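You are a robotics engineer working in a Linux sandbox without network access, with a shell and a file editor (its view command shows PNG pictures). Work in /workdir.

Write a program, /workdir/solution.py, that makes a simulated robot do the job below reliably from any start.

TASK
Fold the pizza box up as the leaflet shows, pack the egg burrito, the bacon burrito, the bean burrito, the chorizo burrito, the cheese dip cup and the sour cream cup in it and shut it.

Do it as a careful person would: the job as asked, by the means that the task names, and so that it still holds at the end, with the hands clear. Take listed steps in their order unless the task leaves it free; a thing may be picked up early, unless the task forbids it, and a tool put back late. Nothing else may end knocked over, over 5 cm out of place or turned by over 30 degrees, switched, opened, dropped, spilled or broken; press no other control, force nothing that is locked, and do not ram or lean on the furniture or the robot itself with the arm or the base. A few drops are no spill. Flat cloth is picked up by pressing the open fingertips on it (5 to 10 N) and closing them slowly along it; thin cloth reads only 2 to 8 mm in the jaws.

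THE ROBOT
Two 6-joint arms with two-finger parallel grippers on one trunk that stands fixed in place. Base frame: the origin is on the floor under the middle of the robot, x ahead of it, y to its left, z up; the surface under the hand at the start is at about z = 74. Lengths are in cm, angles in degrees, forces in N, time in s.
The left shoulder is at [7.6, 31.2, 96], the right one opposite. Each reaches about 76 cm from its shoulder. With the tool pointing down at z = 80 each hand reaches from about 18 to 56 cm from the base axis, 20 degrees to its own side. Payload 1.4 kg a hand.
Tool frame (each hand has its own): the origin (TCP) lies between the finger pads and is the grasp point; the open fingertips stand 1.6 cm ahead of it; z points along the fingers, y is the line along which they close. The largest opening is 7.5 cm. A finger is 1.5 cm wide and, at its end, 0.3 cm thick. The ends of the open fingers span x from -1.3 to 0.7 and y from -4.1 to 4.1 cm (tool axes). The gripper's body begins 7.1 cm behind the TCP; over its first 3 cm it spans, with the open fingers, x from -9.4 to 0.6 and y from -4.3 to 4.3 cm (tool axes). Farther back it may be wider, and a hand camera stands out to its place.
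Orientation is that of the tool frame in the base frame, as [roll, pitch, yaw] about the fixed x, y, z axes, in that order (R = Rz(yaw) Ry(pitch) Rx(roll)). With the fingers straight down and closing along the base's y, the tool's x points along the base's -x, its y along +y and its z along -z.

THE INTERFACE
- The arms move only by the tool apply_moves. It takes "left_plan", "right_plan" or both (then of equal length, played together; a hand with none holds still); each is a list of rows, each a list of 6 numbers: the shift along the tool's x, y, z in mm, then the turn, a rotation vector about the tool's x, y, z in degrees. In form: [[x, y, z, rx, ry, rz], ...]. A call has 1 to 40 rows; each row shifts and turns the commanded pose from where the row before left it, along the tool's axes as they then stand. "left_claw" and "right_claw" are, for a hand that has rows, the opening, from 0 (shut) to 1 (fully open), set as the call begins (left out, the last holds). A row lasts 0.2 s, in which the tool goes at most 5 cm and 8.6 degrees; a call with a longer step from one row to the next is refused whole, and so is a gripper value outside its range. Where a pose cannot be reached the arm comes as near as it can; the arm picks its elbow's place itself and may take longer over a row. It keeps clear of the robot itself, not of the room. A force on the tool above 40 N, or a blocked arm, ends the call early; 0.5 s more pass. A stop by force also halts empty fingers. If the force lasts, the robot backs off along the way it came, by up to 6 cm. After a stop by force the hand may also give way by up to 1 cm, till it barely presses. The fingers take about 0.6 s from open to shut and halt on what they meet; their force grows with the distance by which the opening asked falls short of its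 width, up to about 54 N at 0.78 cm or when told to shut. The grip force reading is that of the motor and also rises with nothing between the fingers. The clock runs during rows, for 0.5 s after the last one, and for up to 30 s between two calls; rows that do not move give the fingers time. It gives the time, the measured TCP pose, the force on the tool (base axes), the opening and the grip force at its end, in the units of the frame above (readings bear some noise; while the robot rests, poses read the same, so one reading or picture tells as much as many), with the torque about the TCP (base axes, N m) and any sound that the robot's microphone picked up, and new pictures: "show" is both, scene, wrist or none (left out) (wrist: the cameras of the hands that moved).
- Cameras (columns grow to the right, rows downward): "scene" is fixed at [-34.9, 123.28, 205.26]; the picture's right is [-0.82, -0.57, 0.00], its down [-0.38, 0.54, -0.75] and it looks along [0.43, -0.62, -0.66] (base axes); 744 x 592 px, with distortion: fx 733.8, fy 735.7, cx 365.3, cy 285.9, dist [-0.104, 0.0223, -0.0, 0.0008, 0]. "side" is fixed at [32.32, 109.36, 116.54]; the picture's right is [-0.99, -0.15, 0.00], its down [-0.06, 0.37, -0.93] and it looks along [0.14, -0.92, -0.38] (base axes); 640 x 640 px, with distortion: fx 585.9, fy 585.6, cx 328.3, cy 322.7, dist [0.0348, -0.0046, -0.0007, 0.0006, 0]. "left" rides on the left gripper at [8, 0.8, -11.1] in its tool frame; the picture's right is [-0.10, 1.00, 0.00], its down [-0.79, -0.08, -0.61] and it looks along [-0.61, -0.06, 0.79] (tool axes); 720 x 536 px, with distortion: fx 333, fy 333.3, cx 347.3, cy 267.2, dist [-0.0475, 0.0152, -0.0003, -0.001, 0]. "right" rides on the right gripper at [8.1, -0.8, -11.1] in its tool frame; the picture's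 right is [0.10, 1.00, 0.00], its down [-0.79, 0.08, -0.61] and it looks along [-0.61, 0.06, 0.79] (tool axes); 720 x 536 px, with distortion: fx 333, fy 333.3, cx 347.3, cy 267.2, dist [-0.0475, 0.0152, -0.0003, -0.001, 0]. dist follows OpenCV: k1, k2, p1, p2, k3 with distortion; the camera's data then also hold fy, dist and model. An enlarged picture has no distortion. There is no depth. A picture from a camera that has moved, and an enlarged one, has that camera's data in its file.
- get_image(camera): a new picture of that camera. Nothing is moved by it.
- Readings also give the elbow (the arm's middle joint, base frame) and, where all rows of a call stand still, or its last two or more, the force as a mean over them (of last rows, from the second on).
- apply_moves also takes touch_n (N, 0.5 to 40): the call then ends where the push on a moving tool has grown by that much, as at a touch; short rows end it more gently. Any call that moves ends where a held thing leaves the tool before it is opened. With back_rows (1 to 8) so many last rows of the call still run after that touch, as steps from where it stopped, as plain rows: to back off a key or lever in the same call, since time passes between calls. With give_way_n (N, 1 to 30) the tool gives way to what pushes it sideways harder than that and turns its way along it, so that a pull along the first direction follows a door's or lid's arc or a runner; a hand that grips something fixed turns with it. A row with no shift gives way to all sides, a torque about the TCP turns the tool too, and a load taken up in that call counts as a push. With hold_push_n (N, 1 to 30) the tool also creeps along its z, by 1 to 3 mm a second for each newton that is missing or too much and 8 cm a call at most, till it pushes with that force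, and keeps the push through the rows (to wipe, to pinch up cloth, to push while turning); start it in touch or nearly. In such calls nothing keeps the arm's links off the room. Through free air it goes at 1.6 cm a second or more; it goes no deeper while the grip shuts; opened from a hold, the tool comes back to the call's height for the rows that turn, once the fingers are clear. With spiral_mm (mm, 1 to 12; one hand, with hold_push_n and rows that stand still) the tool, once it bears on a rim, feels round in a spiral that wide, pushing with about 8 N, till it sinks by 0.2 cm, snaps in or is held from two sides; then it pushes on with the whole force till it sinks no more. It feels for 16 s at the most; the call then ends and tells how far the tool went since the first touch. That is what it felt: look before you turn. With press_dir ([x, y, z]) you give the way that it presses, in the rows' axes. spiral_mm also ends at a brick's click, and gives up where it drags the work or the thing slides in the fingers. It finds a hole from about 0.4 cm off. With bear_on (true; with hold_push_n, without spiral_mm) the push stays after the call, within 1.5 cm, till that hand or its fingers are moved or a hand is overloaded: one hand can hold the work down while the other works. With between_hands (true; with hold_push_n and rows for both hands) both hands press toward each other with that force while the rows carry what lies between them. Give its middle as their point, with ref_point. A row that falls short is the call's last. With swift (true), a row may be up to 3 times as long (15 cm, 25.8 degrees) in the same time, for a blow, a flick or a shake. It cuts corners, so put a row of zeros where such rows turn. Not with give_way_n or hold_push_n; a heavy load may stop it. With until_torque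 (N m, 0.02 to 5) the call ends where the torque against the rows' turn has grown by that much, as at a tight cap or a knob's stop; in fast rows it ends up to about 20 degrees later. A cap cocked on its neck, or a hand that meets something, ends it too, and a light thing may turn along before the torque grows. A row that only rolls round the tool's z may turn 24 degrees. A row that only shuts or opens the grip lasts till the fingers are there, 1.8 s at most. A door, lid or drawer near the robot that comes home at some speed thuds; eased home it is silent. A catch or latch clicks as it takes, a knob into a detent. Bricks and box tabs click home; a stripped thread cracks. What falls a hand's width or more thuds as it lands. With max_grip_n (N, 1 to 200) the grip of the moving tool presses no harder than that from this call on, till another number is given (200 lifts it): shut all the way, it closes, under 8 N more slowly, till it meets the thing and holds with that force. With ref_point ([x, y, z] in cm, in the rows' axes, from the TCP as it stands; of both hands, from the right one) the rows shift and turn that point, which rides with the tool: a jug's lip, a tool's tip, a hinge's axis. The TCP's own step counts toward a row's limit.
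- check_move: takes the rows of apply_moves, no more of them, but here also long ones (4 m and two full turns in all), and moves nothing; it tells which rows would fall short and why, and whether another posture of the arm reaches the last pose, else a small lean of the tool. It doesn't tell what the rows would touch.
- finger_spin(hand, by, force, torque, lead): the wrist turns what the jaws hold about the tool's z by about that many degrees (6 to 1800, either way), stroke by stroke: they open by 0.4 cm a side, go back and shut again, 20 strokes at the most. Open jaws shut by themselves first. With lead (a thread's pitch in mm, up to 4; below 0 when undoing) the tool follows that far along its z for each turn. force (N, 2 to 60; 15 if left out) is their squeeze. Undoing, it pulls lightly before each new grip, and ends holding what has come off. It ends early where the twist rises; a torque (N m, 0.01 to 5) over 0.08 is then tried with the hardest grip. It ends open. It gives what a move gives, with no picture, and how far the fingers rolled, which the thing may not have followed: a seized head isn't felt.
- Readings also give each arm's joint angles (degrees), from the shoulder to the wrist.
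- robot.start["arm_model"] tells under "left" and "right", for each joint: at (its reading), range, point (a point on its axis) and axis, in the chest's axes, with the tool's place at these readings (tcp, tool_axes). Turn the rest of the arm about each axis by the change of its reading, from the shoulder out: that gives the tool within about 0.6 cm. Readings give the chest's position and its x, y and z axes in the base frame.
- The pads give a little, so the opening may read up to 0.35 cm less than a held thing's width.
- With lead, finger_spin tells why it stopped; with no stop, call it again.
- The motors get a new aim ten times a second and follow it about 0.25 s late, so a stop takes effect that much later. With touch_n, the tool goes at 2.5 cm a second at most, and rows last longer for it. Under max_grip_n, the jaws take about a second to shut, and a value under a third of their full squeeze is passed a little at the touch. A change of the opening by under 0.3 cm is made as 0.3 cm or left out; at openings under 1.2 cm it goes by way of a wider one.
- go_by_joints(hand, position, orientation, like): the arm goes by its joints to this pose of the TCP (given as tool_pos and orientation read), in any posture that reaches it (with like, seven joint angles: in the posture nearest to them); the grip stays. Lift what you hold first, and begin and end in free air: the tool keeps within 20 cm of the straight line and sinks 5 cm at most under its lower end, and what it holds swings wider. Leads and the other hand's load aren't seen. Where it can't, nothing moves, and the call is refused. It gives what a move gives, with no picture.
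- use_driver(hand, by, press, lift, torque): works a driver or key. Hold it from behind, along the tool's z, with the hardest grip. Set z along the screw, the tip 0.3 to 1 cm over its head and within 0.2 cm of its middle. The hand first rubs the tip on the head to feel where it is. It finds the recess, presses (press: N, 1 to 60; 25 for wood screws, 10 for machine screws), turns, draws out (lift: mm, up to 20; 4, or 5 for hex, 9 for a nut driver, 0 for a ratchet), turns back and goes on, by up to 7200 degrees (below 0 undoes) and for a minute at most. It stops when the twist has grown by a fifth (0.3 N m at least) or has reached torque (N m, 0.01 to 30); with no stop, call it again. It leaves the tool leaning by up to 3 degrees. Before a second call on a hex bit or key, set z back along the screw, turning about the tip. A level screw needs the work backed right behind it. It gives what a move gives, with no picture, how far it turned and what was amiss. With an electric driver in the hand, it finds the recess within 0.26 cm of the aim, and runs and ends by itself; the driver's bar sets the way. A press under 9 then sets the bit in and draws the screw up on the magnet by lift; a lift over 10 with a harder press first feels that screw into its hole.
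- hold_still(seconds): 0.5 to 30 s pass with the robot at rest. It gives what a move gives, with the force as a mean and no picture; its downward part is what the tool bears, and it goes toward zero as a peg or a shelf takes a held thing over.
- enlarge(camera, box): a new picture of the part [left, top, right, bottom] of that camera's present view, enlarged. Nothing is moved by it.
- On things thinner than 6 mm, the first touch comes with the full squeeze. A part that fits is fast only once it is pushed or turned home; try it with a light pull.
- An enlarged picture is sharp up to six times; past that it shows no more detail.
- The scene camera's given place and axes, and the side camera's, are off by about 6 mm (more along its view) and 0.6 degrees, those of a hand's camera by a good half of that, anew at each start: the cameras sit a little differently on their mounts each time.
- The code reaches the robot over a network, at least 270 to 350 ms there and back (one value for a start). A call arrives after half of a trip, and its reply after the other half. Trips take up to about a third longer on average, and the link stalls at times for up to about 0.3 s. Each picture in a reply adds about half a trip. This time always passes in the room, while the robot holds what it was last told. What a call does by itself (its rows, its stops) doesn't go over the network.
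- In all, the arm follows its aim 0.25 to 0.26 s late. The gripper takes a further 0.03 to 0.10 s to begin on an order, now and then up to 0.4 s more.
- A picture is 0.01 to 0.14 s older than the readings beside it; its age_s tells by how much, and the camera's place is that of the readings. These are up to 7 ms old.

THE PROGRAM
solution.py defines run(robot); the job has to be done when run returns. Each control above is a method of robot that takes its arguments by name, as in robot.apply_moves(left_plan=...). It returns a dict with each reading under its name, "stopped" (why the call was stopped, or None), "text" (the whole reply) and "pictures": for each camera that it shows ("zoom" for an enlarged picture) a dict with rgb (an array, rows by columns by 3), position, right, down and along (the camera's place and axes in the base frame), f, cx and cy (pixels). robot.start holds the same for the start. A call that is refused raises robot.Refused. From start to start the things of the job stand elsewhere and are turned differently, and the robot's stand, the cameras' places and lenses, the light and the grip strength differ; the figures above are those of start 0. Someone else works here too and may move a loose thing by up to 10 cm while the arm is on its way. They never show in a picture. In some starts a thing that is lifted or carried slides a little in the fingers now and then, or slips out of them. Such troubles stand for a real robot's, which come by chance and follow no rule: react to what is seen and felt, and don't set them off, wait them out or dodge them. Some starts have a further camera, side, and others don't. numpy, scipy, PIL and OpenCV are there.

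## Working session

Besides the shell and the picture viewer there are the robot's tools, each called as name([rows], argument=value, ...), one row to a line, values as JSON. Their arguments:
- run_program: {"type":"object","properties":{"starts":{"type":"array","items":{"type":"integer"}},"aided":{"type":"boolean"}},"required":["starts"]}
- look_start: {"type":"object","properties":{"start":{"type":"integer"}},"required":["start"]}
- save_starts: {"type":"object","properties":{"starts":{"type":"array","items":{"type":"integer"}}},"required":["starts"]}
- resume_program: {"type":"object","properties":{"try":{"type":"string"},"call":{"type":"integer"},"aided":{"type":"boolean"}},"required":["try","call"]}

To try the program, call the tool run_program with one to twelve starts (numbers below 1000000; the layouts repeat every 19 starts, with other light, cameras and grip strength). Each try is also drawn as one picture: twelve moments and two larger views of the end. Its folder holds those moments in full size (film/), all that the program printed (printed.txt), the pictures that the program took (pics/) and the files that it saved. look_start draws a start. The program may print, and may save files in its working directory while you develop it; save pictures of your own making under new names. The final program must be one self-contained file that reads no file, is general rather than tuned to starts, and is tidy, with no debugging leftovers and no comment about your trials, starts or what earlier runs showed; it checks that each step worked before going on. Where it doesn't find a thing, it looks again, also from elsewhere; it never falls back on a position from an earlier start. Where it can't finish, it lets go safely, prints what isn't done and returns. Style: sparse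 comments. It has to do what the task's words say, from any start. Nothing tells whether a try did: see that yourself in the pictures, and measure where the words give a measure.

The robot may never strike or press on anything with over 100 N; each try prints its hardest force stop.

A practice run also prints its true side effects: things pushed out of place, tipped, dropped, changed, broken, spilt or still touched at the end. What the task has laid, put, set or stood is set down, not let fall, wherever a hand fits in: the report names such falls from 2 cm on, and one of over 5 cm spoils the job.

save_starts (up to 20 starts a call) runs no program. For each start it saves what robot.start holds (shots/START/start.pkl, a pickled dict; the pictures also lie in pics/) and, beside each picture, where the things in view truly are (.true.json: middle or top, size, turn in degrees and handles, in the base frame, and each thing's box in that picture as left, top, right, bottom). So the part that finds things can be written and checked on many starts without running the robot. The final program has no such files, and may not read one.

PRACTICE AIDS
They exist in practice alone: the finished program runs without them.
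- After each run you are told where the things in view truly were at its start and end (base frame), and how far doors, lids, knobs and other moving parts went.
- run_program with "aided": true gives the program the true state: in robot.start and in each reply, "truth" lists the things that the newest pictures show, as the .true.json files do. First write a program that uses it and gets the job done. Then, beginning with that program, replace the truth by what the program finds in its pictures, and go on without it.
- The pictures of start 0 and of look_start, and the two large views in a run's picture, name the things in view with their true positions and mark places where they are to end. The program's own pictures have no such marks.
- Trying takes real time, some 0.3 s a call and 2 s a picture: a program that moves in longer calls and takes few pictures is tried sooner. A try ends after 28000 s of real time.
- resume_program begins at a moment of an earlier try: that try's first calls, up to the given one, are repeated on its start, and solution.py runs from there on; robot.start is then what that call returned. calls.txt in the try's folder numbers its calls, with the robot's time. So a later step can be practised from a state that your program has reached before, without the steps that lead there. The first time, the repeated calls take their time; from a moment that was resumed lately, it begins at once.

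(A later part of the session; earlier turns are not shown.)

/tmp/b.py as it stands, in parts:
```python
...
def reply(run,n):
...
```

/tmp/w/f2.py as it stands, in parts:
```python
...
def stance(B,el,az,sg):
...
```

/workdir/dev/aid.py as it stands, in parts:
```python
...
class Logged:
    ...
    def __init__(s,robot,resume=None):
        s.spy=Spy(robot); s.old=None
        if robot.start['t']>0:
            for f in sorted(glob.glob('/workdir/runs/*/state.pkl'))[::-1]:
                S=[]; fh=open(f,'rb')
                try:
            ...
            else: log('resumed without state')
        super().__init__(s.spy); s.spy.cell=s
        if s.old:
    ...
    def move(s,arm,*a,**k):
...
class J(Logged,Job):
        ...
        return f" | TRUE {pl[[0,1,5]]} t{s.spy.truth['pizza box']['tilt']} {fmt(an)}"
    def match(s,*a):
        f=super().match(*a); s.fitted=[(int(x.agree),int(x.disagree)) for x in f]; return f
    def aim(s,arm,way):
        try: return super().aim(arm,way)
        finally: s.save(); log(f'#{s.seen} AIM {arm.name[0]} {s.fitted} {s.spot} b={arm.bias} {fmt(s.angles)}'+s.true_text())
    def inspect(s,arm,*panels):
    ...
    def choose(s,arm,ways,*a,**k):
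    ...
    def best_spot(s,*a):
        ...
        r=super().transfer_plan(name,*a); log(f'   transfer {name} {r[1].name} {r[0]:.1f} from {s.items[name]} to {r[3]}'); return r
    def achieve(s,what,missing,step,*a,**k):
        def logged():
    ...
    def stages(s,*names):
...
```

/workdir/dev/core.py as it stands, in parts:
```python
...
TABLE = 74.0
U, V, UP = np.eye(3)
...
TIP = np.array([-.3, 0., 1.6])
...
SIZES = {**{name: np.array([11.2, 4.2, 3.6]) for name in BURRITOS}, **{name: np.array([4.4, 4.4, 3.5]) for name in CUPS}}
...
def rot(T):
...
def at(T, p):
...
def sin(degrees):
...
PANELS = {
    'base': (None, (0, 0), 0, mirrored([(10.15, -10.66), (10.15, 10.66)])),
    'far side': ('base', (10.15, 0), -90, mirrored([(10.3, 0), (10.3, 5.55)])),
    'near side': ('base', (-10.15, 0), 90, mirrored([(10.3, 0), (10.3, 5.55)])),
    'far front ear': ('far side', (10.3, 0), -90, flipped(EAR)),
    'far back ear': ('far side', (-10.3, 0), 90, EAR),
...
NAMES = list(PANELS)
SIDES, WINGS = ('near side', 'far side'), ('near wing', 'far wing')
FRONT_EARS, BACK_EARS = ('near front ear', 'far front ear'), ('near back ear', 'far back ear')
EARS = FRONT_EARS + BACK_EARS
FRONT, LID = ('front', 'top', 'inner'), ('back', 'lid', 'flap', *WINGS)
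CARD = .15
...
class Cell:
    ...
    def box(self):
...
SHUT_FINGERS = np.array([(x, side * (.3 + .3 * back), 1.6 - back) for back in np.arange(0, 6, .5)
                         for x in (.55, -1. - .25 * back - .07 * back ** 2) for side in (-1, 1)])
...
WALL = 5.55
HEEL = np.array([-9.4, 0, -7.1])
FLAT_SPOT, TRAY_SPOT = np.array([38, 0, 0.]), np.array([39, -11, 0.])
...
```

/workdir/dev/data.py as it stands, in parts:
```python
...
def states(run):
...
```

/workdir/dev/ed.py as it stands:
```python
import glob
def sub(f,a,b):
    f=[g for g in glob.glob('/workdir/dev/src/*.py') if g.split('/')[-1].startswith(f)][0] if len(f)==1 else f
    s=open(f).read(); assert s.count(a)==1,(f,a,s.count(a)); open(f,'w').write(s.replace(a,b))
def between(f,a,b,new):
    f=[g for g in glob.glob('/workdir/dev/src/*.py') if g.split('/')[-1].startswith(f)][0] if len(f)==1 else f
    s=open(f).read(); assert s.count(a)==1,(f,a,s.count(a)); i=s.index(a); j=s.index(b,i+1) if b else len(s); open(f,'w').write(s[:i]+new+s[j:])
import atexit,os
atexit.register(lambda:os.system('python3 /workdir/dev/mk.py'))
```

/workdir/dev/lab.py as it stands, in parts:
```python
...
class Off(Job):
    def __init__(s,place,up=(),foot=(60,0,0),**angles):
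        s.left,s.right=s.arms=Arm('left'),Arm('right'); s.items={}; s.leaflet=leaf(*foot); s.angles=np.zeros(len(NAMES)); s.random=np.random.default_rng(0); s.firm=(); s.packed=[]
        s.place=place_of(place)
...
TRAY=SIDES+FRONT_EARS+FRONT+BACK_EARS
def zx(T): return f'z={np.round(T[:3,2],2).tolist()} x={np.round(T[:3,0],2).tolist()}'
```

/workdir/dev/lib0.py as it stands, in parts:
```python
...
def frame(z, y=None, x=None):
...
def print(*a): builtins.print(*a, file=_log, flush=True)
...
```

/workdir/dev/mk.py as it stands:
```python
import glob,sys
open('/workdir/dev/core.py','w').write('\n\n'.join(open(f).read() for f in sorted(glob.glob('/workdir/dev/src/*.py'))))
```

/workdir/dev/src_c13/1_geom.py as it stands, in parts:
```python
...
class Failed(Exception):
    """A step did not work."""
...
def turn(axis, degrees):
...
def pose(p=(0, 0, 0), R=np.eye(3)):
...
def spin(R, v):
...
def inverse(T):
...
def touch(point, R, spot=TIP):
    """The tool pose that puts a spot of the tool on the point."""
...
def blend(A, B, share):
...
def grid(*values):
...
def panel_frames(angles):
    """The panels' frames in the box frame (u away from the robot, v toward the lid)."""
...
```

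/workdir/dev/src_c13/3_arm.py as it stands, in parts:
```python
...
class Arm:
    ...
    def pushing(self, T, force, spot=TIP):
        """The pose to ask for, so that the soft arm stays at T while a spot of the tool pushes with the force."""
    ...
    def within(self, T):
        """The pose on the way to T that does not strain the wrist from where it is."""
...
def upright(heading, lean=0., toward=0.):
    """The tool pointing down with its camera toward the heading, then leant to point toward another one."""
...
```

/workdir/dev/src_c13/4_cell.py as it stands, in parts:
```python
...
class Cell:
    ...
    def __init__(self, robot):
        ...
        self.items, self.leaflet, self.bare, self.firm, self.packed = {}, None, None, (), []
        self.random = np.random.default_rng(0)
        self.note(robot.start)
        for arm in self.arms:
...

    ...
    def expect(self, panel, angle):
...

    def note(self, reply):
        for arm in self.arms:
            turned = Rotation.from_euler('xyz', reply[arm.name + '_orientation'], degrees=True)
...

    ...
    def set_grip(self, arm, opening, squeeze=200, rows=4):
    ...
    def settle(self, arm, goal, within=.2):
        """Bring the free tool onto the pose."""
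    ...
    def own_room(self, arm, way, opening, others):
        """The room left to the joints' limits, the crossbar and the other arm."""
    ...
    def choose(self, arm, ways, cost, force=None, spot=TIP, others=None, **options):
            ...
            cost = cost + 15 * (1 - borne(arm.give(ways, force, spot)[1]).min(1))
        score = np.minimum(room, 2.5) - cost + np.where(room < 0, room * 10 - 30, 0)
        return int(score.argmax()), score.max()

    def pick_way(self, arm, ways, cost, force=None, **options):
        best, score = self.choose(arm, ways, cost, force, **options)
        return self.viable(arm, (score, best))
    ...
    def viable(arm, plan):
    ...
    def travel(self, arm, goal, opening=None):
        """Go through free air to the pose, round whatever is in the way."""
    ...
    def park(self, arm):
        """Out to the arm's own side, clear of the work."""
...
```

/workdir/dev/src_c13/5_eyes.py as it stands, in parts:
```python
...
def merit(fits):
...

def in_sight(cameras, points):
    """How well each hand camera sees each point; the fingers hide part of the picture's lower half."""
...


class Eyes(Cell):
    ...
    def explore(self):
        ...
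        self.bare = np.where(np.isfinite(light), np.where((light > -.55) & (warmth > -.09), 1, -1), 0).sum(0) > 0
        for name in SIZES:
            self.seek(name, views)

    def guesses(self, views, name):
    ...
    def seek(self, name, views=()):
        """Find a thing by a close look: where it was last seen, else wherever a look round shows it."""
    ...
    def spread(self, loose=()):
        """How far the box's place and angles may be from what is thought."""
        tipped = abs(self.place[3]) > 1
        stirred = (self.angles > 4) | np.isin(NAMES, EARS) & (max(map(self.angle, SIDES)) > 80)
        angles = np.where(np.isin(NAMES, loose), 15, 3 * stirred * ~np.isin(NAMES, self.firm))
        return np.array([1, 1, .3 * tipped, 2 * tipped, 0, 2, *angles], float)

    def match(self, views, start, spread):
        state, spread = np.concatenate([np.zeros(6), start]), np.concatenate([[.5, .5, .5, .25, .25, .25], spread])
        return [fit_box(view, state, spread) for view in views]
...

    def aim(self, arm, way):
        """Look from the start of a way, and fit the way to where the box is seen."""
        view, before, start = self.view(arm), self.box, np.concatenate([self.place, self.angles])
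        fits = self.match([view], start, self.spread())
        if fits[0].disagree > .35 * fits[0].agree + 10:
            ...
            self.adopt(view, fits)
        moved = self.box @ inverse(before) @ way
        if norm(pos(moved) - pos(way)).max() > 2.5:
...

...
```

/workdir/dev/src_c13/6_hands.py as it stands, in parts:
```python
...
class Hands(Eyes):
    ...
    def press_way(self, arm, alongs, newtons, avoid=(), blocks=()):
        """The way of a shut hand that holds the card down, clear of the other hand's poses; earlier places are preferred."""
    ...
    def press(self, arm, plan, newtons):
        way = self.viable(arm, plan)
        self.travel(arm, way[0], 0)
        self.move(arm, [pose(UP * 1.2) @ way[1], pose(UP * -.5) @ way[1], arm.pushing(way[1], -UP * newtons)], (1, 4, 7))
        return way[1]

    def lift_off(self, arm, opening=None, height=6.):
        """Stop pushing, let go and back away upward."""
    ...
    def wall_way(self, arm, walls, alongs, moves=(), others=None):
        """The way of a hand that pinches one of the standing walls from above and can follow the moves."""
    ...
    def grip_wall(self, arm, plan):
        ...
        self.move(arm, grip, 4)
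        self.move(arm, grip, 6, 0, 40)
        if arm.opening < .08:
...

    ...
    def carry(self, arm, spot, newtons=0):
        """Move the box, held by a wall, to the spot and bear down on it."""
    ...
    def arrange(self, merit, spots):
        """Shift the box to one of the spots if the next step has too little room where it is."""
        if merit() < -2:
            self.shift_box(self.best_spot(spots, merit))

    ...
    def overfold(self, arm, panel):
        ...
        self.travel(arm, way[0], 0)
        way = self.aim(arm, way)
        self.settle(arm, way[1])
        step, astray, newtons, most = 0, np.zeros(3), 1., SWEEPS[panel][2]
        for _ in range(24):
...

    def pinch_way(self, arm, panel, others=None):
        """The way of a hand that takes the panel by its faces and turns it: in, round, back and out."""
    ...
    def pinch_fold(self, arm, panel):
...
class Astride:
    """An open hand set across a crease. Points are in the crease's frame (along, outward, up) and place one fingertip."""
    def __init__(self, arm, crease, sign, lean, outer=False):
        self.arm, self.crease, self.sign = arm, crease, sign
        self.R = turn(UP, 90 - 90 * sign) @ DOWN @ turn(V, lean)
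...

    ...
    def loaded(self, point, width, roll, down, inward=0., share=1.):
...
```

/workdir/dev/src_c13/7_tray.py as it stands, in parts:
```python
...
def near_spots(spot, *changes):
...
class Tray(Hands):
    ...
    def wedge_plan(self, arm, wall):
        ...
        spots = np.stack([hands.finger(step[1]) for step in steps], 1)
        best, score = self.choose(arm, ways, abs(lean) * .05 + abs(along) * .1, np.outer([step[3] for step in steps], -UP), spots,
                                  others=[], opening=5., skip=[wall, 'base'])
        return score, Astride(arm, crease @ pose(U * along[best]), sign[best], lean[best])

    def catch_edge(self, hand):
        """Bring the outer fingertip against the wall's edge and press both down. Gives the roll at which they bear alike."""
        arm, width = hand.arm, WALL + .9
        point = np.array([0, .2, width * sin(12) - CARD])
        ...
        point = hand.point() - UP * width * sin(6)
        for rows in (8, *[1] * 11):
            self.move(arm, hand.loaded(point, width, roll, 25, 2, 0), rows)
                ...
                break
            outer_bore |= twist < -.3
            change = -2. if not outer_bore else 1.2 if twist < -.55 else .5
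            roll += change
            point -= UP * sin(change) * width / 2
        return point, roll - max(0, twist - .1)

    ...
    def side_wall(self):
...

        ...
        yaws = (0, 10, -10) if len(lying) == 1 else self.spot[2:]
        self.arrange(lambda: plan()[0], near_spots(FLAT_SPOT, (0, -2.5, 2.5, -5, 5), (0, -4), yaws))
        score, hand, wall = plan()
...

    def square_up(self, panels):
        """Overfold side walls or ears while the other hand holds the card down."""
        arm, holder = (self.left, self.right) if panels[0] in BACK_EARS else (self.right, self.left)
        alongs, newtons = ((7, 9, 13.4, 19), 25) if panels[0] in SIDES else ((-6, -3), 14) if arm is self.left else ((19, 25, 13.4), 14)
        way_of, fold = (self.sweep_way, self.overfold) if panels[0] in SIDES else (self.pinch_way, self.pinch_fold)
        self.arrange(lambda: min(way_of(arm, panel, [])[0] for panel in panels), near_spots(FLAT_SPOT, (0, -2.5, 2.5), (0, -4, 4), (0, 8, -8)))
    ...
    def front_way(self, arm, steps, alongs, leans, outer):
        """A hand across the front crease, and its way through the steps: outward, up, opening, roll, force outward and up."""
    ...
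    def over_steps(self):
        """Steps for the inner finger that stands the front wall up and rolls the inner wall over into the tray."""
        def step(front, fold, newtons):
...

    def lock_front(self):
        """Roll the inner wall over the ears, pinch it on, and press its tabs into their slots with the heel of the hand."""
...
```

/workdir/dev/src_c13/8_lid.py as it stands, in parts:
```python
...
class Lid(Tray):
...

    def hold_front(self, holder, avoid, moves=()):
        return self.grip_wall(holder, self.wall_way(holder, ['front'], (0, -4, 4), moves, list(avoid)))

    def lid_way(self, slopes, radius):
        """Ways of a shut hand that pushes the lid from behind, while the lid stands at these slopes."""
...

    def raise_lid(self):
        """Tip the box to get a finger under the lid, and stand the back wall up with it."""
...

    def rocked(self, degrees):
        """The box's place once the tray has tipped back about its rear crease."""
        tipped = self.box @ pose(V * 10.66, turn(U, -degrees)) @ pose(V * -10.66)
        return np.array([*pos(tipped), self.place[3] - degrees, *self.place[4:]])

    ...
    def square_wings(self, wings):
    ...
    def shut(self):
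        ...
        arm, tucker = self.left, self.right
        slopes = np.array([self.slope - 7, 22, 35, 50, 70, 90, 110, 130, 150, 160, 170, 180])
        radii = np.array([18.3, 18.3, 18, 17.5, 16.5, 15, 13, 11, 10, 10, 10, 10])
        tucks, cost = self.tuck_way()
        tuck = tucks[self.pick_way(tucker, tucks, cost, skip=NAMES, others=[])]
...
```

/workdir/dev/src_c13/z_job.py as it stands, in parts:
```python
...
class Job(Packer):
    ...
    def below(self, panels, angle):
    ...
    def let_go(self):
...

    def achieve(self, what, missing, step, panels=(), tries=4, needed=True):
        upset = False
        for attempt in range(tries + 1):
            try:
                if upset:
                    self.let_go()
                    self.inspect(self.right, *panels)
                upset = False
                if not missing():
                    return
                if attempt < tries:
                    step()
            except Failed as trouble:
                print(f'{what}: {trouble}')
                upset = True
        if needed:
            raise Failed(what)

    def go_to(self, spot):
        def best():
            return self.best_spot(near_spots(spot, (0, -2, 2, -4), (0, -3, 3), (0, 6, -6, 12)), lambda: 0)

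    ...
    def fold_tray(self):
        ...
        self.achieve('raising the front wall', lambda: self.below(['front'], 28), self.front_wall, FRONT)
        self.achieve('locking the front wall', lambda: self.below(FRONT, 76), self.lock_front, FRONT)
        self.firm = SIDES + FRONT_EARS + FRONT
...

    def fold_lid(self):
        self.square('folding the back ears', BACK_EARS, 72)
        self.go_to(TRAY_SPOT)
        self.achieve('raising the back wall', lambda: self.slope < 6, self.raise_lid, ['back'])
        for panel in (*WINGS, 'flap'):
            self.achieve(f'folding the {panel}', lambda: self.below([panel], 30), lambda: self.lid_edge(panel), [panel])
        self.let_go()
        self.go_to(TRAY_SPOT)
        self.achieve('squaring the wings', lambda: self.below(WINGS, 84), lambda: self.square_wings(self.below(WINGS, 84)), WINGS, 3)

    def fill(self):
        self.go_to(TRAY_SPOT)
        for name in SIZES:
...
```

View /tmp/a.png

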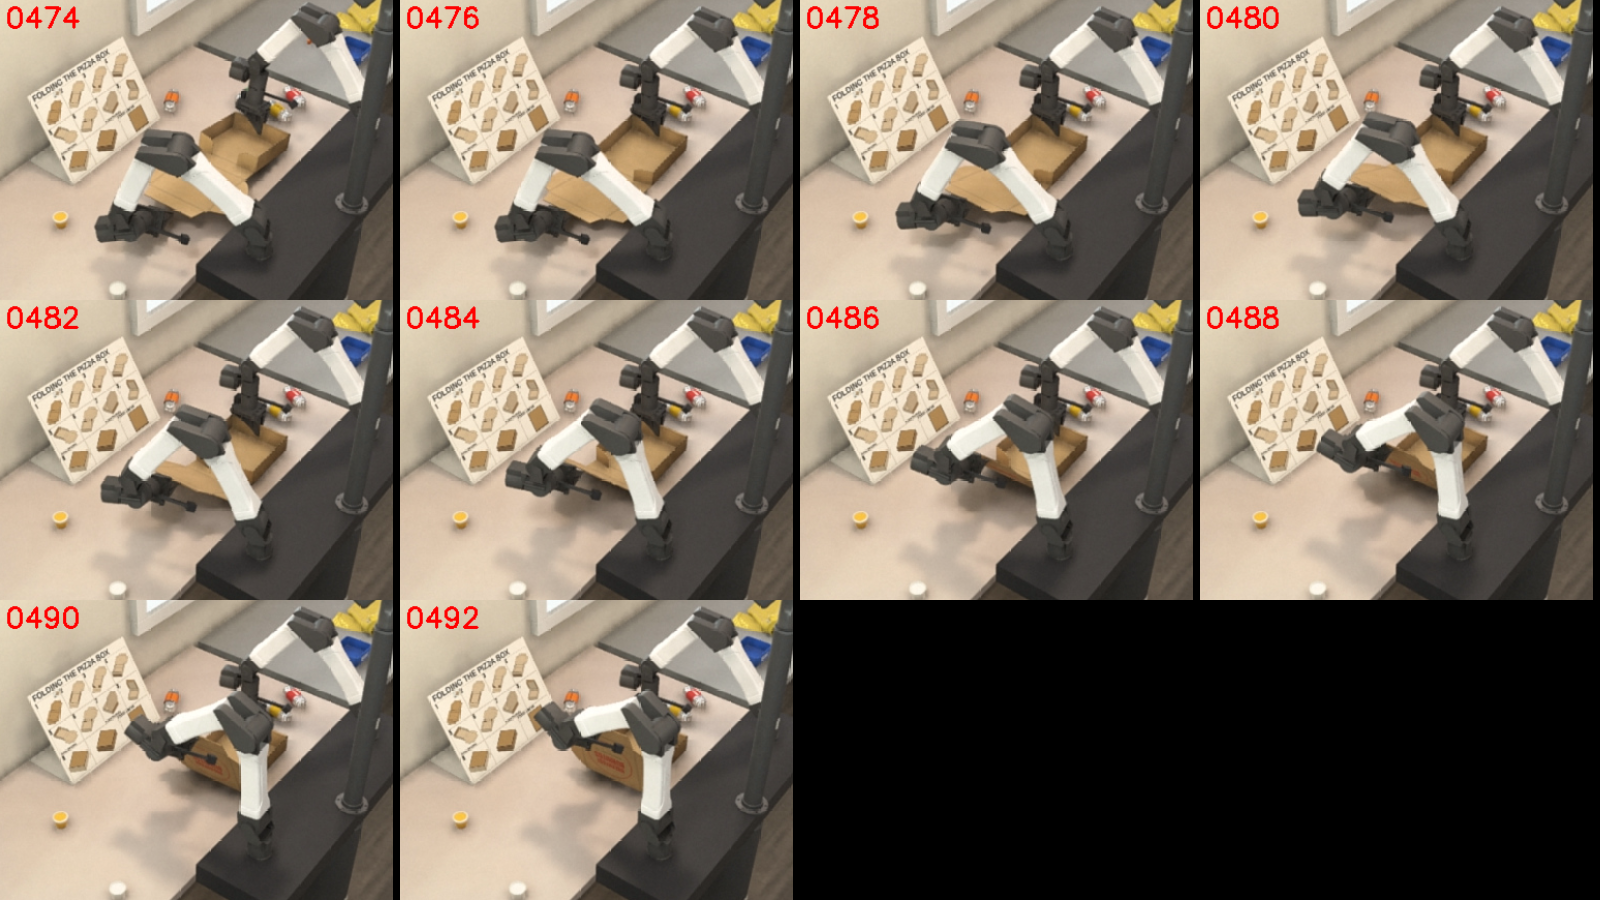

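```bash
cd /workdir; grep -H "heard" runs/0[5-7]*/log.txt | sed 's/runs.//; s/.log.txt//' | cut -c1-110 | head -30; for s in 3 4 10; do dev/lg 076_start$s 0:999 'lock_front \[|TXT|STEP lock|press<lock' | awk '/STEP lock/{f=1} f' | sed 's/fs=[0-9]* //; s/nbe=-[0-9]* //;s/<logged//' | cut -c1-150 | head -27; done
```

```text
076_start10:   TXT 342 ['heard: click, click']
076_start2:   TXT 416 ['heard: click, click']
076_start4:   TXT 373 ['heard: click, click']
STEP locking the front wall #287 t=737 cpu=121
 TXT 311 ['stopped in row 5 (right hand): the force on the tool passed its limit at 41 N (the readings are from after the stop); the commanded pose is
STEP locking the front wall #324 t=822 cpu=127
 TXT 350 ['stopped in row 5 (right hand): the arm was blocked; the commanded pose is now the measured one']
STEP locking the front wall #363 t=906 cpu=133
STEP locking the front wall #308 t=808 cpu=110
 TXT 332 ['stopped in row 5 (right hand): the force on the tool passed its limit at 41 N (the readings are from after the stop); the commanded pose is
STEP locking the front wall #345 t=891 cpu=116
 TXT 373 ['heard: click, click']
STEP locking the front wall #275 t=691 cpu=86
 TXT 300 ['stopped in row 5 (right hand): the force on the tool passed its limit at 40 N (the readings are from after the stop); the commanded pose is
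STEP locking the front wall #314 t=787 cpu=92
 TXT 342 ['heard: click, click']
```

```bash
cd /workdir; for s in 3 4 10; do dev/lg 076_start$s 0:999 'lock_front|TXT|STEP lock|LOOK' 'choose|travel|lift_off' | awk '/STEP lock/{f++} f==2' | sed 's/fs=[0-9]* //; s/nbe=-[0-9]* //;s/<logged//' | cut -c1-190 | head -16; done
```

```text
STEP locking the front wall #324 t=822 cpu=127
#327 press<lock_front l tip=[-0.3 13.5 -0.1] F=[-0.2 0.3 -17.6] w=0.00 g=43
#331 lock_front [ns=82 ffe=82 nfe=94 front=89 top=49 inner=3] r tip=[-5.8 -10.5 8.6] F=[0.1 1.3 -0.9] w=6.59 g=0
#333 lock_front [ns=82 ffe=82 nfe=99 front=91 top=50 inner=29] r tip=[-5.8 -9.3 6.7] F=[-1.5 1.4 -7.1] w=6.59 g=0
#335 lock_front [ns=83 ffe=82 nfe=96 front=91 top=42 inner=66] r tip=[-5.9 -9.6 4.9] F=[-2.7 -0.7 -10.3] w=6.62 g=1
#337 lock_front [ns=85 ffe=82 nfe=89 front=88 top=51 inner=84] r tip=[-6. -10.1 3.7] F=[-1.9 -2.2 -8.7] w=5.62 g=1
#339 lock_front [ns=86 ffe=82 nfe=89 front=88 top=54 inner=92] r tip=[-5.9 -10.2 3.2] F=[-1.6 -3.5 -7.1] w=4.57 g=2
#341 lock_front [ns=88 ffe=82 nfe=90 front=90 top=64 inner=116] r tip=[-6.1 -10.1 3. ] F=[-0.8 -0.4 -1.9] w=1.30 g=14
#343 lock_front [ns=88 ffe=82 nfe=90 front=90 top=64 inner=116] r tip=[-6. -10.3 3. ] F=[-1. 0.1 -2. ] w=0.83 g=38
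#345 lock_front [ns=88 ffe=82 nfe=90 front=90 top=64 inner=116] r tip=[-6.1 -10.2 2.8] F=[-4.9 0.4 -11. ] w=0.83 g=39
#347 lock_front [ns=88 ffe=82 nfe=90 front=90 top=64 inner=116] r tip=[-6.3 -10.3 2.7] F=[-8. 0.4 -16.8] w=0.86 g=39
#349 lock_front [ns=88 ffe=82 nfe=90 front=90 top=64 inner=116] r tip=[-6.5 -10.4 2.3] F=[-10.5 0.4 -21.1] w=0.86 g=39
 TXT 350 ['stopped in row 5 (right hand): the arm was blocked; the commanded pose is now the measured one']
#363 LOOK r [(225, 13), (221, 14)] [34.6 5.3 7.7] b=[-0. 0. -0.2] ns=84 ffe=82 fbe=3 nfe=75 front=54 top=86 inner=17 | TRUE [34.1 5.1 8. ] t0 ns=84 ffe=83 nfe=84 front=56 top=41 inner=69
STEP locking the front wall #345 t=891 cpu=116
#348 press<lock_front l tip=[-0.5 13.5 0.2] F=[-0.9 0.9 -20.5] w=0.00 g=39
#352 lock_front [ns=83 ffe=83 nfe=91 front=87 top=45 inner=18] r tip=[-5.9 -10.1 8. ] F=[0.3 0.9 -0.2] w=6.59 g=0
#354 lock_front [ns=83 ffe=83 nfe=98 front=91 top=54 inner=36] r tip=[-5.9 -9.1 5.7] F=[-0.1 0.4 -4.2] w=6.61 g=0
#356 lock_front [ns=84 ffe=83 nfe=94 front=91 top=48 inner=69] r tip=[-6. -9.7 4.1] F=[-1.4 -1. -7.5] w=6.61 g=1
#358 lock_front [ns=85 ffe=83 nfe=89 front=88 top=52 inner=84] r tip=[-6.1 -10.1 3.2] F=[-0.7 -2.4 -6.3] w=5.64 g=2
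#360 lock_front [ns=86 ffe=83 nfe=89 front=88 top=53 inner=91] r tip=[-6. -10.2 2.8] F=[-0.9 -3.6 -6. ] w=4.58 g=2
#362 lock_front [ns=88 ffe=83 nfe=90 front=90 top=61 inner=118] r tip=[-6.2 -10.1 3. ] F=[-0.2 -0.3 -1.5] w=1.35 g=13
#364 lock_front [ns=88 ffe=83 nfe=90 front=90 top=61 inner=118] r tip=[-6.2 -10.3 2.9] F=[-0.1 0.1 -1.3] w=0.86 g=25
#366 lock_front [ns=88 ffe=83 nfe=90 front=90 top=61 inner=118] r tip=[-6.2 -10.2 2.7] F=[-3.8 0.9 -9.8] w=0.86 g=25
#368 lock_front [ns=88 ffe=83 nfe=90 front=90 top=61 inner=118] r tip=[-6.4 -10.3 2.5] F=[-6.4 1.1 -14.7] w=0.86 g=25
#370 lock_front [ns=88 ffe=83 nfe=90 front=90 top=62 inner=118] r tip=[-6.5 -10.4 2.2] F=[-8.7 1.4 -19. ] w=0.86 g=26
#372 lock_front [ns=88 ffe=83 nfe=90 front=90 top=62 inner=118] r tip=[-6.6 -10.4 2. ] F=[-10.4 1.5 -22.1] w=0.86 g=25
 TXT 373 ['heard: click, click']
#373 set_grip<lock_front r tip=[-6.7 -10.7 1.8] F=[-10.6 1.8 -21.8] w=1.94 g=0
#383 LOOK r [(353, 20), (364, 8)] [36.1 4. -2.5] b=[-0. -0. -0.] ns=90 ffe=80 fbe=2 nfe=81 front=89 top=89 inner=89 | TRUE [35.4 5.1 0. ] t0 ns=89 ffe=90 nfe=90 front=90 top=87 inner=92
STEP locking the front wall #314 t=787 cpu=92
#317 press<lock_front l tip=[-0.7 13.6 0.1] F=[-1. -0. -20.3] w=0.00 g=39
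#321 lock_front [ns=84 ffe=82 nfe=93 front=88 top=48 inner=10] r tip=[-5.8 -10.4 8.1] F=[-0.8 1.5 -1.7] w=6.60 g=0
#323 lock_front [ns=82 ffe=82 nfe=99 front=91 top=52 inner=36] r tip=[-5.8 -9.4 5.9] F=[-1.5 1.2 -6.2] w=6.60 g=0
#325 lock_front [ns=84 ffe=82 nfe=96 front=91 top=46 inner=62] r tip=[-5.9 -9.7 4.7] F=[-2.5 -0.2 -9.9] w=6.60 g=0
#327 lock_front [ns=86 ffe=82 nfe=89 front=88 top=55 inner=82] r tip=[-6. -10.3 3.3] F=[-1.8 -2. -7.4] w=5.64 g=0
#329 lock_front [ns=86 ffe=82 nfe=89 front=88 top=57 inner=92] r tip=[-5.9 -10.4 2.9] F=[-1.3 -3.1 -6. ] w=4.56 g=2
#331 lock_front [ns=88 ffe=82 nfe=90 front=90 top=65 inner=115] r tip=[-6.1 -10.3 2.9] F=[-0.6 -0. -1.3] w=1.02 g=15
#333 lock_front [ns=88 ffe=82 nfe=90 front=90 top=64 inner=115] r tip=[-6.1 -10.3 2.9] F=[-0.5 0.2 -1.2] w=0.85 g=36
#335 lock_front [ns=88 ffe=82 nfe=90 front=90 top=64 inner=115] r tip=[-6.1 -10.3 2.6] F=[-4.2 1. -9.7] w=0.85 g=36
#337 lock_front [ns=88 ffe=82 nfe=90 front=90 top=65 inner=115] r tip=[-6.2 -10.3 2.5] F=[-6.8 1.4 -14.5] w=0.85 g=36
#339 lock_front [ns=88 ffe=82 nfe=90 front=90 top=65 inner=115] r tip=[-6.4 -10.5 2.2] F=[-9.3 1.6 -18.6] w=0.85 g=35
#341 lock_front [ns=88 ffe=82 nfe=90 front=90 top=65 inner=115] r tip=[-6.5 -10.5 2. ] F=[-11. 1.9 -21.7] w=0.85 g=36
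 TXT 342 ['heard: click, click']
#342 set_grip<lock_front r tip=[-6.5 -10.9 1.7] F=[-11.3 2.2 -21.5] w=2.01 g=0
#352 LOOK r [(347, 20), (216, 7)] [36.2 4.5 -2.4] b=[0. 0. -0.1] ns=85 ffe=81 nfe=82 front=89 top=89 inner=90 | TRUE [35.7 5.3 -1. ] t0 ns=89 nfe=90 front=90 top=89 inner=90
```

```bash
cd /workdir; dev/py - <<'EOF'
from ed import *
# --- cell
sub('4',"""        self.random = np.random.default_rng(0)
""","""        self.edge, self.clicks, self.misses = (0., 0.), 0, 0
        self.random = np.random.default_rng(0)
""")
sub('4',"""    def note(self, reply):
""","""    def frame(self, panel):
        return self.box @ panel_frames(self.angles)[NAMES.index(panel)]

    def inland(self, points):
        \"\"\"How far points lie beyond the table's near edge.\"\"\"
        return points[..., 0] - np.polyval(self.edge, points[..., 1])

    def note(self, reply):
        self.clicks += reply['text'].count('click')
""")
sub('4',"""        score = np.minimum(room, 2.5) - cost + np.where(room < 0, room * 10 - 30, 0)
        return int(score.argmax()), score.max()
""","""        score = np.minimum(room, 2.5) - cost + np.where(room < 0, room * 10 - 30, 0)
        # A step that has failed is tried in a somewhat different stance.
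        best = (score + np.random.default_rng(self.misses).random(len(score)) * min(self.misses, 3) * .3).argmax()
        return int(best), score[best]
""")
# --- eyes
sub('5',"""def in_sight(""","""def near_edge(bare):
    \"\"\"The line along which the table begins, from a map of where it was seen.\"\"\"
    y = np.arange(-55, 56)
    first = (bare[:-2] & bare[1:-1] & bare[2:])[:, y + 80].argmax(0) - .5
    lines = np.column_stack(grid(np.linspace(-.15, .15, 31), np.arange(5, 35, .5)))
    beyond = first - lines[:, :1] * y - lines[:, 1:]
    return lines[(np.maximum(1.2 - abs(beyond), 0) - .3 * (beyond > 1.2)).sum(1).argmax()]


def in_sight(""")
sub('5',"""        for name in SIZES:
            self.seek(name, views)
""","""        self.edge = near_edge(self.bare)
        for name in SIZES:
            self.seek(name, views)
""")
between('5',"        tipped = abs(self.place[3]) > 1","    def match(","""        stirred = (self.angles > 4) | np.isin(NAMES, EARS) & (max(map(self.angle, SIDES)) > 80)
        held = [*self.firm, *(('back', 'lid') if abs(self.place[3]) > 1 else ())]
        angles = np.where(np.isin(NAMES, loose), 15, 3 * stirred) * ~np.isin(NAMES, held)
        return np.array([1, 1, 0, 0, 0, 2, *angles], float)

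""")
sub('5',"""    def aim(self, arm, way):
        \"\"\"Look from the start of a way, and fit the way to where the box is seen.\"\"\"
        view, before, start = self.view(arm), self.box, np.concatenate([self.place, self.angles])
""","""    def aim(self, arm, way, panel='base'):
        \"\"\"Look from the start of a way, and fit the way to where the panel is seen.\"\"\"
        view, before, start = self.view(arm), self.frame(panel), np.concatenate([self.place, self.angles])
""")
sub('5',"moved = self.box @ inverse(before) @ way","moved = self.frame(panel) @ inverse(before) @ way")
# --- hands
sub('6',"self.move(arm, grip, 6, 0, 40)","self.move(arm, grip, 6, 0, 25)")
sub('6',"""        if merit() < -2:
""","""        if merit() < -2 or self.misses % 3 == 2:
""")
sub('6',"""        self.travel(arm, way[0], 0)
        way = self.aim(arm, way)
        self.settle(arm, way[1])""","""        self.travel(arm, way[0], 0)
        way = self.aim(arm, way, PANELS[panel][0])
        self.settle(arm, way[1])""")
sub('6',"""        way = self.aim(arm, way)
        self.move(arm, way[1], 4)
        self.move(arm, way[1], 6, 0, 20""","""        way = self.aim(arm, way, PANELS[panel][0])
        self.move(arm, way[1], 4)
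        self.move(arm, way[1], 6, 0, 20""")
sub('6',"self.arm, self.crease, self.sign = arm, crease, sign","self.arm, self.crease, self.sign, self.lean = arm, crease, sign, lean")
# --- tray
between('7',"        best, score = self.choose(arm, ways, abs(lean) * .05","        return score, Astride","""        overhang = np.maximum(1.5 - self.inland(at(hands.crease, V * (WALL + 1))), 0)
        cost = abs(lean) * .05 + abs(along) * .1 + overhang * 10 + 30 * (overhang > .7)
        best, score = self.choose(arm, ways, cost, np.outer([step[3] for step in steps], -UP), spots,
                                  others=[], opening=5., skip=[wall, 'base'])
""")
between('7',"        arm, width = hand.arm, WALL + .9","        for rows in (8, *[1] * 11):","""        arm, width, point = hand.arm, WALL + .9, np.array([0, WALL + .95, -CARD])
        outer = Astride(arm, hand.crease, hand.sign, hand.lean, True)
        self.travel(arm, outer.pose(point + UP * 4, width, -12), width)
        hand.crease = outer.crease = self.aim(arm, hand.crease)
        self.move(arm, outer.pose(point + UP * 1.2, width, -12), 3)
        point[:2] += .7 * (point - outer.point())[:2]
        self.move(arm, [outer.pose(point - UP * .7, width, -12), outer.loaded(point - UP * .4, width, -12, 3)], (6, 2))
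        point, inward = outer.point(), 2.5
        for rows in (6, 3, 3, 3):
            self.move(arm, outer.loaded(point - V * 1.8, width, -12, 3, inward), rows)
            moved = (point - outer.point())[1]
            if moved > 1.5:
                break
            inward += min(1.2, (2 - moved) * 1.2)
        roll, outer_bore = -6., False
        point = outer.point() + width * (UP * sin(6) - V)
""")
sub('7',"""            outer_bore |= twist < -.3
""","""            outer_bore |= twist < -.3
            if roll < -17:
                raise Failed('the outer finger found nothing to bear on')
""")
sub('7',"near_spots(FLAT_SPOT, (0, -2.5, 2.5, -5, 5), (0, -4), yaws))","near_spots(FLAT_SPOT, (0, -2.5, 2.5, -5, 5, 7, 9), (0, -4), yaws))")
between('7',"    def square_up(self, panels):","        way_of, fold =","""    def square_up(self, panels):
        \"\"\"Overfold side walls or front ears while the other hand holds the card down.\"\"\"
        arm, holder = self.right, self.left
        alongs, newtons = ((7, 9, 13.4, 19), 25) if panels[0] in SIDES else ((19, 25, 13.4), 14)
""")
between('7',"    def lock_front(self):",None,"""    def roll_way(self, arm):
        return self.front_way(arm, self.over_steps() + [(-.8, 2.2, .9, 0, 0, 0)], (5.5,), (24,), False)

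    def roll_over(self, arm):
        \"\"\"Roll the inner wall down into the tray. Gives the pose for pinching it on.\"\"\"
        for _ in range(4):
            way = self.viable(arm, self.roll_way(arm))
            self.travel(arm, way[0], 6.6)
            way = self.aim(arm, way)
            for part, opening in ((slice(1, -4), 6.6), (slice(-4, -2), 5.6), (slice(-2, -1), 4.5)):
                self.move(arm, way[part], 3, opening)
            if at(arm.pose, TIP)[2] < TABLE + 4.4:
                return way[-1]
            # While its creases are stiff it lands on the ears; they get out of its way once the wall has sprung back.
            self.move(arm, way[[-5, -7, -9, 3, 2, 1]], 3, 6.6)
            self.move(arm, way[0])
            for panel, angle in zip(FRONT, (54, 35, 14)):
                self.expect(panel, angle)
        raise Failed('the inner wall does not go down')

    def lock_front(self):
        \"\"\"Roll the inner wall over the ears, pinch it on, and press its tabs into their slots with the heel of the hand.\"\"\"
        arm, holder = self.right, self.left
        self.arrange(lambda: self.roll_way(arm)[0], near_spots(FLAT_SPOT, (0, -2.5, 2.5), (0, -4), (0, 8, -8)))
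        way = self.viable(arm, self.roll_way(arm))
        self.park(arm)
        self.press(holder, self.press_way(holder, (13.4, 19, 25), 20, list(way[4::3])), 20)
        pinch, self.clicks = self.roll_over(arm), 0
        seat = pose(UP * (TABLE + 5.7 - at(pinch, HEEL)[2])) @ pinch
        for most in (23, 26, 28):
            self.move(arm, pinch, 8, 0, 25)
            self.move(arm, pinch, 5, .75, 200)
            for newtons in (8, 16, most):
                self.move(arm, arm.within(arm.pushing(seat, -UP * newtons, HEEL)), 5)
            self.set_grip(arm, 2.)
            if self.clicks > 1:
                break
        self.lift_off(arm, 4.)
        for panel in FRONT:
            self.expect(panel, 90)
        self.lift_off(holder)
        self.park(holder)
        self.inspect(arm, *FRONT)
""")
# --- lid
between('8',"    def hold_front(self","    def lid_way(","""    def bring(self, spots, merit):
        \"\"\"Take the front wall, unless it is held already, and bear down on it at the best of the spots.\"\"\"
        holder = self.right
        if not .3 < holder.opening < 2:
            self.park(self.left)
            self.grip_wall(holder, self.wall_way(holder, ['front'], (0, -4, 4), (), []))
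        grip = inverse(self.box) @ holder.pose
        self.carry(holder, self.best_spot(spots, lambda: min(merit(), 10 * self.own_room(holder, self.box @ grip, 1., [])[0])), 8)
        self.inspect(self.left, *(('back',) if self.slope > 4 else BACK_EARS))

    def squeeze_way(self, arm, ear):
        \"\"\"The way of an open hand that runs along the side wall and takes the ear with it.\"\"\"
        side = -1 if ear == BACK_EARS[0] else 1
        lean = np.array([0, -7, 7, -14, 14, -21, 21.])
        points = [(side * (10.15 - inward), v, z) for inward, v, z in ((.5, 13.8, 9), (.5, 13.8, 2.7), (.5, 8.2, 2.7), (.3, 6.8, 2.7), (.3, 6.8, 9))]
        R = rot(self.box) @ upright(-90) @ turn(V, lean)
        ways = touch(at(self.box, np.array(points)), R[:, None], (.55, 0, 1.6))
        best, score = self.choose(arm, ways, abs(lean) * .05, opening=7., skip=[ear, PANELS[ear][0]])
        return score, ways[best]

    def squeeze_ear(self, arm, ear):
        \"\"\"Press a folded back ear nearly flat against its side wall, so that it springs back clear of the back wall.\"\"\"
        way = self.viable(arm, self.squeeze_way(arm, ear))
        self.travel(arm, way[0], 7.)
        way = self.aim(arm, way)
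        self.move(arm, way[1], 4)
        pushes = arm.pushing(way[2:4], self.box[:3, 1] * -2)
        self.move(arm, pushes[0], 8)
        self.move(arm, pushes[1], 4, 4.5)
        self.move(arm, way[3], 6, 1.2)
        self.move(arm, way[[3, 2, 1]], (3, 2, 4), 7.)
        self.move(arm, way[0], 3)
        self.expect(ear, 88)

    def back_ears(self, ears):
        arm = self.left
        spots = np.vstack([self.spot, near_spots(FLAT_SPOT, (0, -2.5, 2.5), (0, -4, 4), (0, 8, -8))])
        self.bring(spots, lambda: min(1, *(way(arm, ear)[0] for ear in ears for way in (self.pinch_way, self.squeeze_way))))
        for ear in ears:
            if self.angle(ear) < 60:
                self.pinch_fold(arm, ear)
            self.squeeze_ear(arm, ear)
        self.inspect(arm, *ears)

""")
between('8',"    def raise_lid(self):","    def rocked(","""    def raise_way(self, arm):
        ways, cost, normals = self.lid_way(np.linspace(12, 95, 7), 22.5 if self.angle('flap') < 20 else 18.3)
        ways = np.concatenate([pose(self.box[:3, 1] * 7 + UP) @ ways[:, :1], ways], 1)
        best, score = self.choose(arm, ways, cost, others=[], skip=LID)
        return score, ways[best], normals

    def raise_lid(self):
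        \"\"\"Tip the box to get a finger under the lid, and stand the back wall up with it.\"\"\"
        arm, holder = self.left, self.right
        self.bring(near_spots(TRAY_SPOT, (0, -2.5, 2.5), (0, -3, 3), (0, 8)), lambda: min(1, self.raise_way(arm)[0]))
        *plan, normals = self.raise_way(arm)
        way, grip = self.viable(arm, plan), holder.pose
        tilted = self.box @ pose(V * -10.8, turn(U, 16 - min(self.slope, 8))) @ pose(V * 10.8) @ inverse(self.box) @ grip
        self.move(holder, [grip, blend(grip, tilted, .5), tilted], 4)
        self.place[3] = 1e-3
        self.travel(arm, way[0], 0)
        self.move(arm, way[1], 6)
        self.move(holder, [blend(grip, tilted, .5), grip, holder.pushing(grip, -UP * 8)], 4)
        self.move(arm, arm.pushing(way[2:], normals[1:]), 3)
        self.move(arm, way[-2::-1], 2)
        self.expect('back', 18)
        self.expect('lid', 2)
        self.inspect(arm, 'back')

    def lid_edge(self, panel):
        \"\"\"Crease a wing or the flap while the other hand holds the front wall.\"\"\"
        arm = self.left
        self.bring(near_spots(TRAY_SPOT, (0, -3, 3), (0, -4), (0, -4, 4, -8, 8, -12, 12)), lambda: self.pinch_way(arm, panel, [])[0])
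        self.pinch_fold(arm, panel)
        self.inspect(arm, panel)

""")
sub('8',"""        self.move(holder, [grip, blend(grip, tilted, .5), tilted], 4)
        self.place[3] = 1e-3
        self.travel(arm, way[0], 0)
""","""        self.travel(arm, way[0], 0)
        self.move(holder, [grip, blend(grip, tilted, .5), tilted], 4)
""")
sub('8',"""        tipped = self.box @ pose(V * 10.66, turn(U, -degrees)) @ pose(V * -10.66)
""","""        tipped = self.box @ pose(V * 10.66, turn(U, -degrees)) @ pose(V * -10.66)
""")
between('8',"        slopes = np.array([self.slope - 7, 22","        tucks, cost","""        slopes = np.array([22, 35, 50, 70, 90, 110, 130, 150, 160, 170, 180.])
        slopes = np.r_[max(self.slope - 7 - self.slope / 10, 4), np.maximum(slopes, min(self.slope, 150))]
        radii = np.interp(slopes, (22, 50, 90, 130, 150), (18.3, 17.5, 15, 11, 10))
""")
# --- job
between('z',"    def achieve(","    def go_to(","""    def achieve(self, what, missing, step, panels=(), tries=4, needed=True):
        upset, before = False, None
        for attempt in range(tries + 1):
            try:
                if upset:
                    self.let_go()
                    self.inspect(self.right, *panels)
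                upset, lack = False, missing()
                self.misses, before = (self.misses + 1) * (lack == before), lack
                if not lack:
                    return
                if attempt < tries:
                    step()
            except Failed as trouble:
                print(f'{what}: {trouble}')
                upset = True
        self.misses = 0
        if needed:
            raise Failed(what)

""")
between('z',"    def fold_lid(self):","    def fill(","""    def fold_lid(self):
        self.achieve('folding the back ears', lambda: self.below(BACK_EARS, 81), lambda: self.back_ears(self.below(BACK_EARS, 81)), BACK_EARS)
        self.achieve('raising the back wall', lambda: self.slope < 11, self.raise_lid, ['back'])
        for panel in (*WINGS, 'flap'):
            self.achieve(f'folding the {panel}', lambda: self.below([panel], 30), lambda: self.lid_edge(panel), [panel])
        self.bring(near_spots(TRAY_SPOT, (0, -2, 2), (0, -3, 3), (0, 6, -6)), lambda: 0)
        self.let_go()
        self.achieve('squaring the wings', lambda: self.below(WINGS, 82), lambda: self.square_wings(self.below(WINGS, 82)), WINGS, 3)
        self.achieve('raising the back wall', lambda: self.slope < 9, self.raise_lid, ['back'])
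        self.let_go()

""")
sub('z',"lambda: self.below(FRONT, 76), self.lock_front, FRONT)","lambda: self.angle('front') < 78 or sum(map(self.angle, FRONT)) < 245,\n                     self.lock_front, FRONT)")
EOF
sed -i 's/def aim(s,arm,way):/def aim(s,arm,way,*a):/; s/return super().aim(arm,way)/return super().aim(arm,way,*a)/' dev/aid.py
sed -i 's/s.firm=(); s.packed=\[\]/s.firm=(); s.packed=[]; s.edge=(0,15); s.misses=0; s.clicks=0/' dev/lab.py
dev/py - <<'EOF'
import sys,glob; sys.path.insert(0,'/workdir/dev')
from data import *
from lab import *
for d in sorted(glob.glob('/workdir/runs/07[4-6]_start*')):
    run=d.split('/')[-1]
    S=[s for s in states(run) if s[2].get('bare') is not None][0][2]
    print(run,np.round(near_edge(S['bare']),2).tolist(), S['place'][[0,1,5]], at(S['leaflet'][0],U*-15.5))
for sp in ((38,0,0),(36,6,0),(36,7,7),(39,-11,0),(44,0,0)):
    o=Off(sp,SIDES+FRONT_EARS+FRONT)
    for e in BACK_EARS:
        a=o.pinch_way(o.left,e); o.expect(e,76); b=o.squeeze_way(o.left,e); print(sp,e,round(a[0],1),round(b[0],1),zx(b[1][1]))
EOF
```

```text
074_start10 [0.03, 21.0] [39.7 -1.4 23.7] [60.4 -0.7 74. ]
074_start3 [0.0, 15.5] [37.7 -8.5 -2. ] [53.9  0.5 74. ]
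075_start10 [0.03, 21.0] [39.7 -1.3 23.8] [61. -1. 74.]
075_start12 [0.0, 15.5] [42.4  5.3 25.9] [63.   3.1 74. ]
075_start3 [0.0, 15.5] [37.7 -8.5 -2. ] [53.5  1.6 74. ]
075_start5 [-0.05, 16.0] [37.6 -2.9  7.4] [65.6  2.8 74. ]
076_start0 [0.0, 25.5] [45.6 11.2  0.2] [74.8 18.  74. ]
076_start10 [0.03, 21.0] [39.7 -1.4 23.8] [60.7 -1.1 74. ]
076_start2 [0.03, 21.0] [40.5  9.5  9.1] [72.3  9.4 74. ]
076_start3 [0.0, 15.5] [37.7 -8.5 -2. ] [53.3  1.5 74. ]
076_start4 [0.04, 20.5] [ 40.6   1.1 -11.3] [66.9  5.6 74. ]
076_start9 [0.0, 26.5] [41.6  9.   7. ] [73.2  6.2 74. ]
(38, 0, 0) near back ear 2.2 -93.0 z=[-0.0, -0.36, -0.93] x=[-0.0, -0.93, 0.36]
(38, 0, 0) far back ear 2.1 1.6 z=[-0.0, -0.24, -0.97] x=[-0.0, -0.97, 0.24]
(36, 6, 0) near back ear 2.3 1.1 z=[-0.0, -0.36, -0.93] x=[-0.0, -0.93, 0.36]
(36, 6, 0) far back ear 2.1 2.5 z=[0.0, 0.0, -1.0] x=[-0.0, -1.0, 0.0]
(36, 7, 7) near back ear 0.8 -61.6 z=[0.04, -0.36, -0.93] x=[0.11, -0.93, 0.36]
(36, 7, 7) far back ear 2.1 2.0 z=[0.01, -0.12, -0.99] x=[0.12, -0.99, 0.12]
(39, -11, 0) near back ear -223.5 -336.7 z=[-0.0, -0.36, -0.93] x=[-0.0, -0.93, 0.36]
(39, -11, 0) far back ear -122.9 -88.9 z=[-0.0, -0.36, -0.93] x=[-0.0, -0.93, 0.36]
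(44, 0, 0) near back ear 2.3 -0.6 z=[-0.0, -0.36, -0.93] x=[-0.0, -0.93, 0.36]
(44, 0, 0) far back ear 0.2 1.4 z=[-0.0, -0.24, -0.97] x=[-0.0, -0.97, 0.24]
```

```bash
cd /workdir; dev/py - <<'EOF'
from ed import *
between('8',"        lean = np.array([0, -7, 7, -14, 14, -21, 21.])","        best, score = self.choose(arm, ways, abs(lean) * .05, opening=7.","""        points = np.array([(side * (10.15 - inward), v, z) for inward, v, z in ((.5, 13.8, 9), (.5, 13.8, 2.7), (.5, 8.2, 2.7), (.3, 6.8, 2.7))])
        heading, lean = grid((-90, 90), range(-28, 29, 7))
        R = upright(heading) @ turn(V, lean)
        edges = spin(R[:, None], SHUT_FINGERS * [1, 0, 1] - TIP)
        lead = np.where(edges[..., 2] < 2.8, edges[..., 1], 0).min(1)
        ways = self.box @ touch(points - lead[:, None, None] * V, R[:, None])
""")
EOF
dev/py - <<'EOF'
from lab import *
for sp in ((38,0,0),(36,6,0),(36,7,7),(39,-4,0),(44,0,0)):
    o=Off(sp,SIDES+FRONT_EARS+FRONT)
    for e in BACK_EARS:
        a=o.pinch_way(o.left,e); o.expect(e,76); b=o.squeeze_way(o.left,e); print(sp,e,round(a[0],1),round(b[0],1),zx(b[1][1]),at(inverse(o.box)@b[1][-1],TIP))
o=Off((39,-11,0),TRAY); t=time.time(); print(o.raise_way(o.left)[0],time.time()-t)
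EOF
cat > solution.py <<'EOF'
import sys; sys.path.insert(0,'/workdir/dev')
from aid import *
def run(robot):
    s=J(robot,resume=351); s.edge=(0.03,21); s.peek=('raise_lid','squeeze_ear','shut'); s.peek_cam='scene'; s.show=('back','lid','flap',*WINGS,*BACK_EARS); s.most={'locking':2,'folding':2,'shutting':1,'squaring':2,'raising':2}
    s.achieve('locking the front wall', lambda: s.angle('front') < 78 or sum(map(s.angle, FRONT)) < 245, s.lock_front, FRONT)
    s.firm = SIDES + FRONT_EARS + FRONT
    for panel in s.firm: s.expect(panel, 90)
    s.stages('fold_lid','close')
EOF
sed -i 's/        super().__init__(s.spy); s.spy.cell=s/        super().__init__(s.spy); s.spy.cell=s/' dev/aid.py
```

```text
(38, 0, 0) near back ear 2.2 2.5 z=[0.0, 0.0, -1.0] x=[0.0, 1.0, 0.0] [-9.9  8.6  2.7]
(38, 0, 0) far back ear 2.1 2.5 z=[0.0, 0.0, -1.0] x=[0.0, 1.0, 0.0] [9.9 8.6 2.7]
(36, 6, 0) near back ear 2.3 2.2 z=[0.0, 0.0, -1.0] x=[0.0, 1.0, 0.0] [-9.9  8.6  2.7]
(36, 6, 0) far back ear 2.1 2.5 z=[0.0, 0.0, -1.0] x=[-0.0, -1.0, 0.0] [9.9 7.7 2.7]
(36, 7, 7) near back ear 0.8 0.6 z=[0.0, 0.0, -1.0] x=[-0.12, 0.99, 0.0] [-9.8  8.6  2.7]
(36, 7, 7) far back ear 2.1 2.5 z=[0.0, 0.0, -1.0] x=[-0.12, 0.99, 0.0] [9.8 8.6 2.7]
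(39, -4, 0) near back ear -35.9 2.5 z=[0.0, 0.0, -1.0] x=[0.0, 1.0, 0.0] [-9.9  8.6  2.7]
(39, -4, 0) far back ear 2.1 1.8 z=[-0.0, -0.24, -0.97] x=[0.0, 0.97, -0.24] [9.9 7.8 2.7]
(44, 0, 0) near back ear 2.3 2.5 z=[0.0, 0.0, -1.0] x=[0.0, 1.0, 0.0] [-9.9  8.6  2.7]
(44, 0, 0) far back ear 0.2 1.8 z=[-0.0, -0.12, -0.99] x=[-0.0, -0.99, 0.12] [9.9 7.6 2.7]
1.7999999999999998 0.4496285915374756
```

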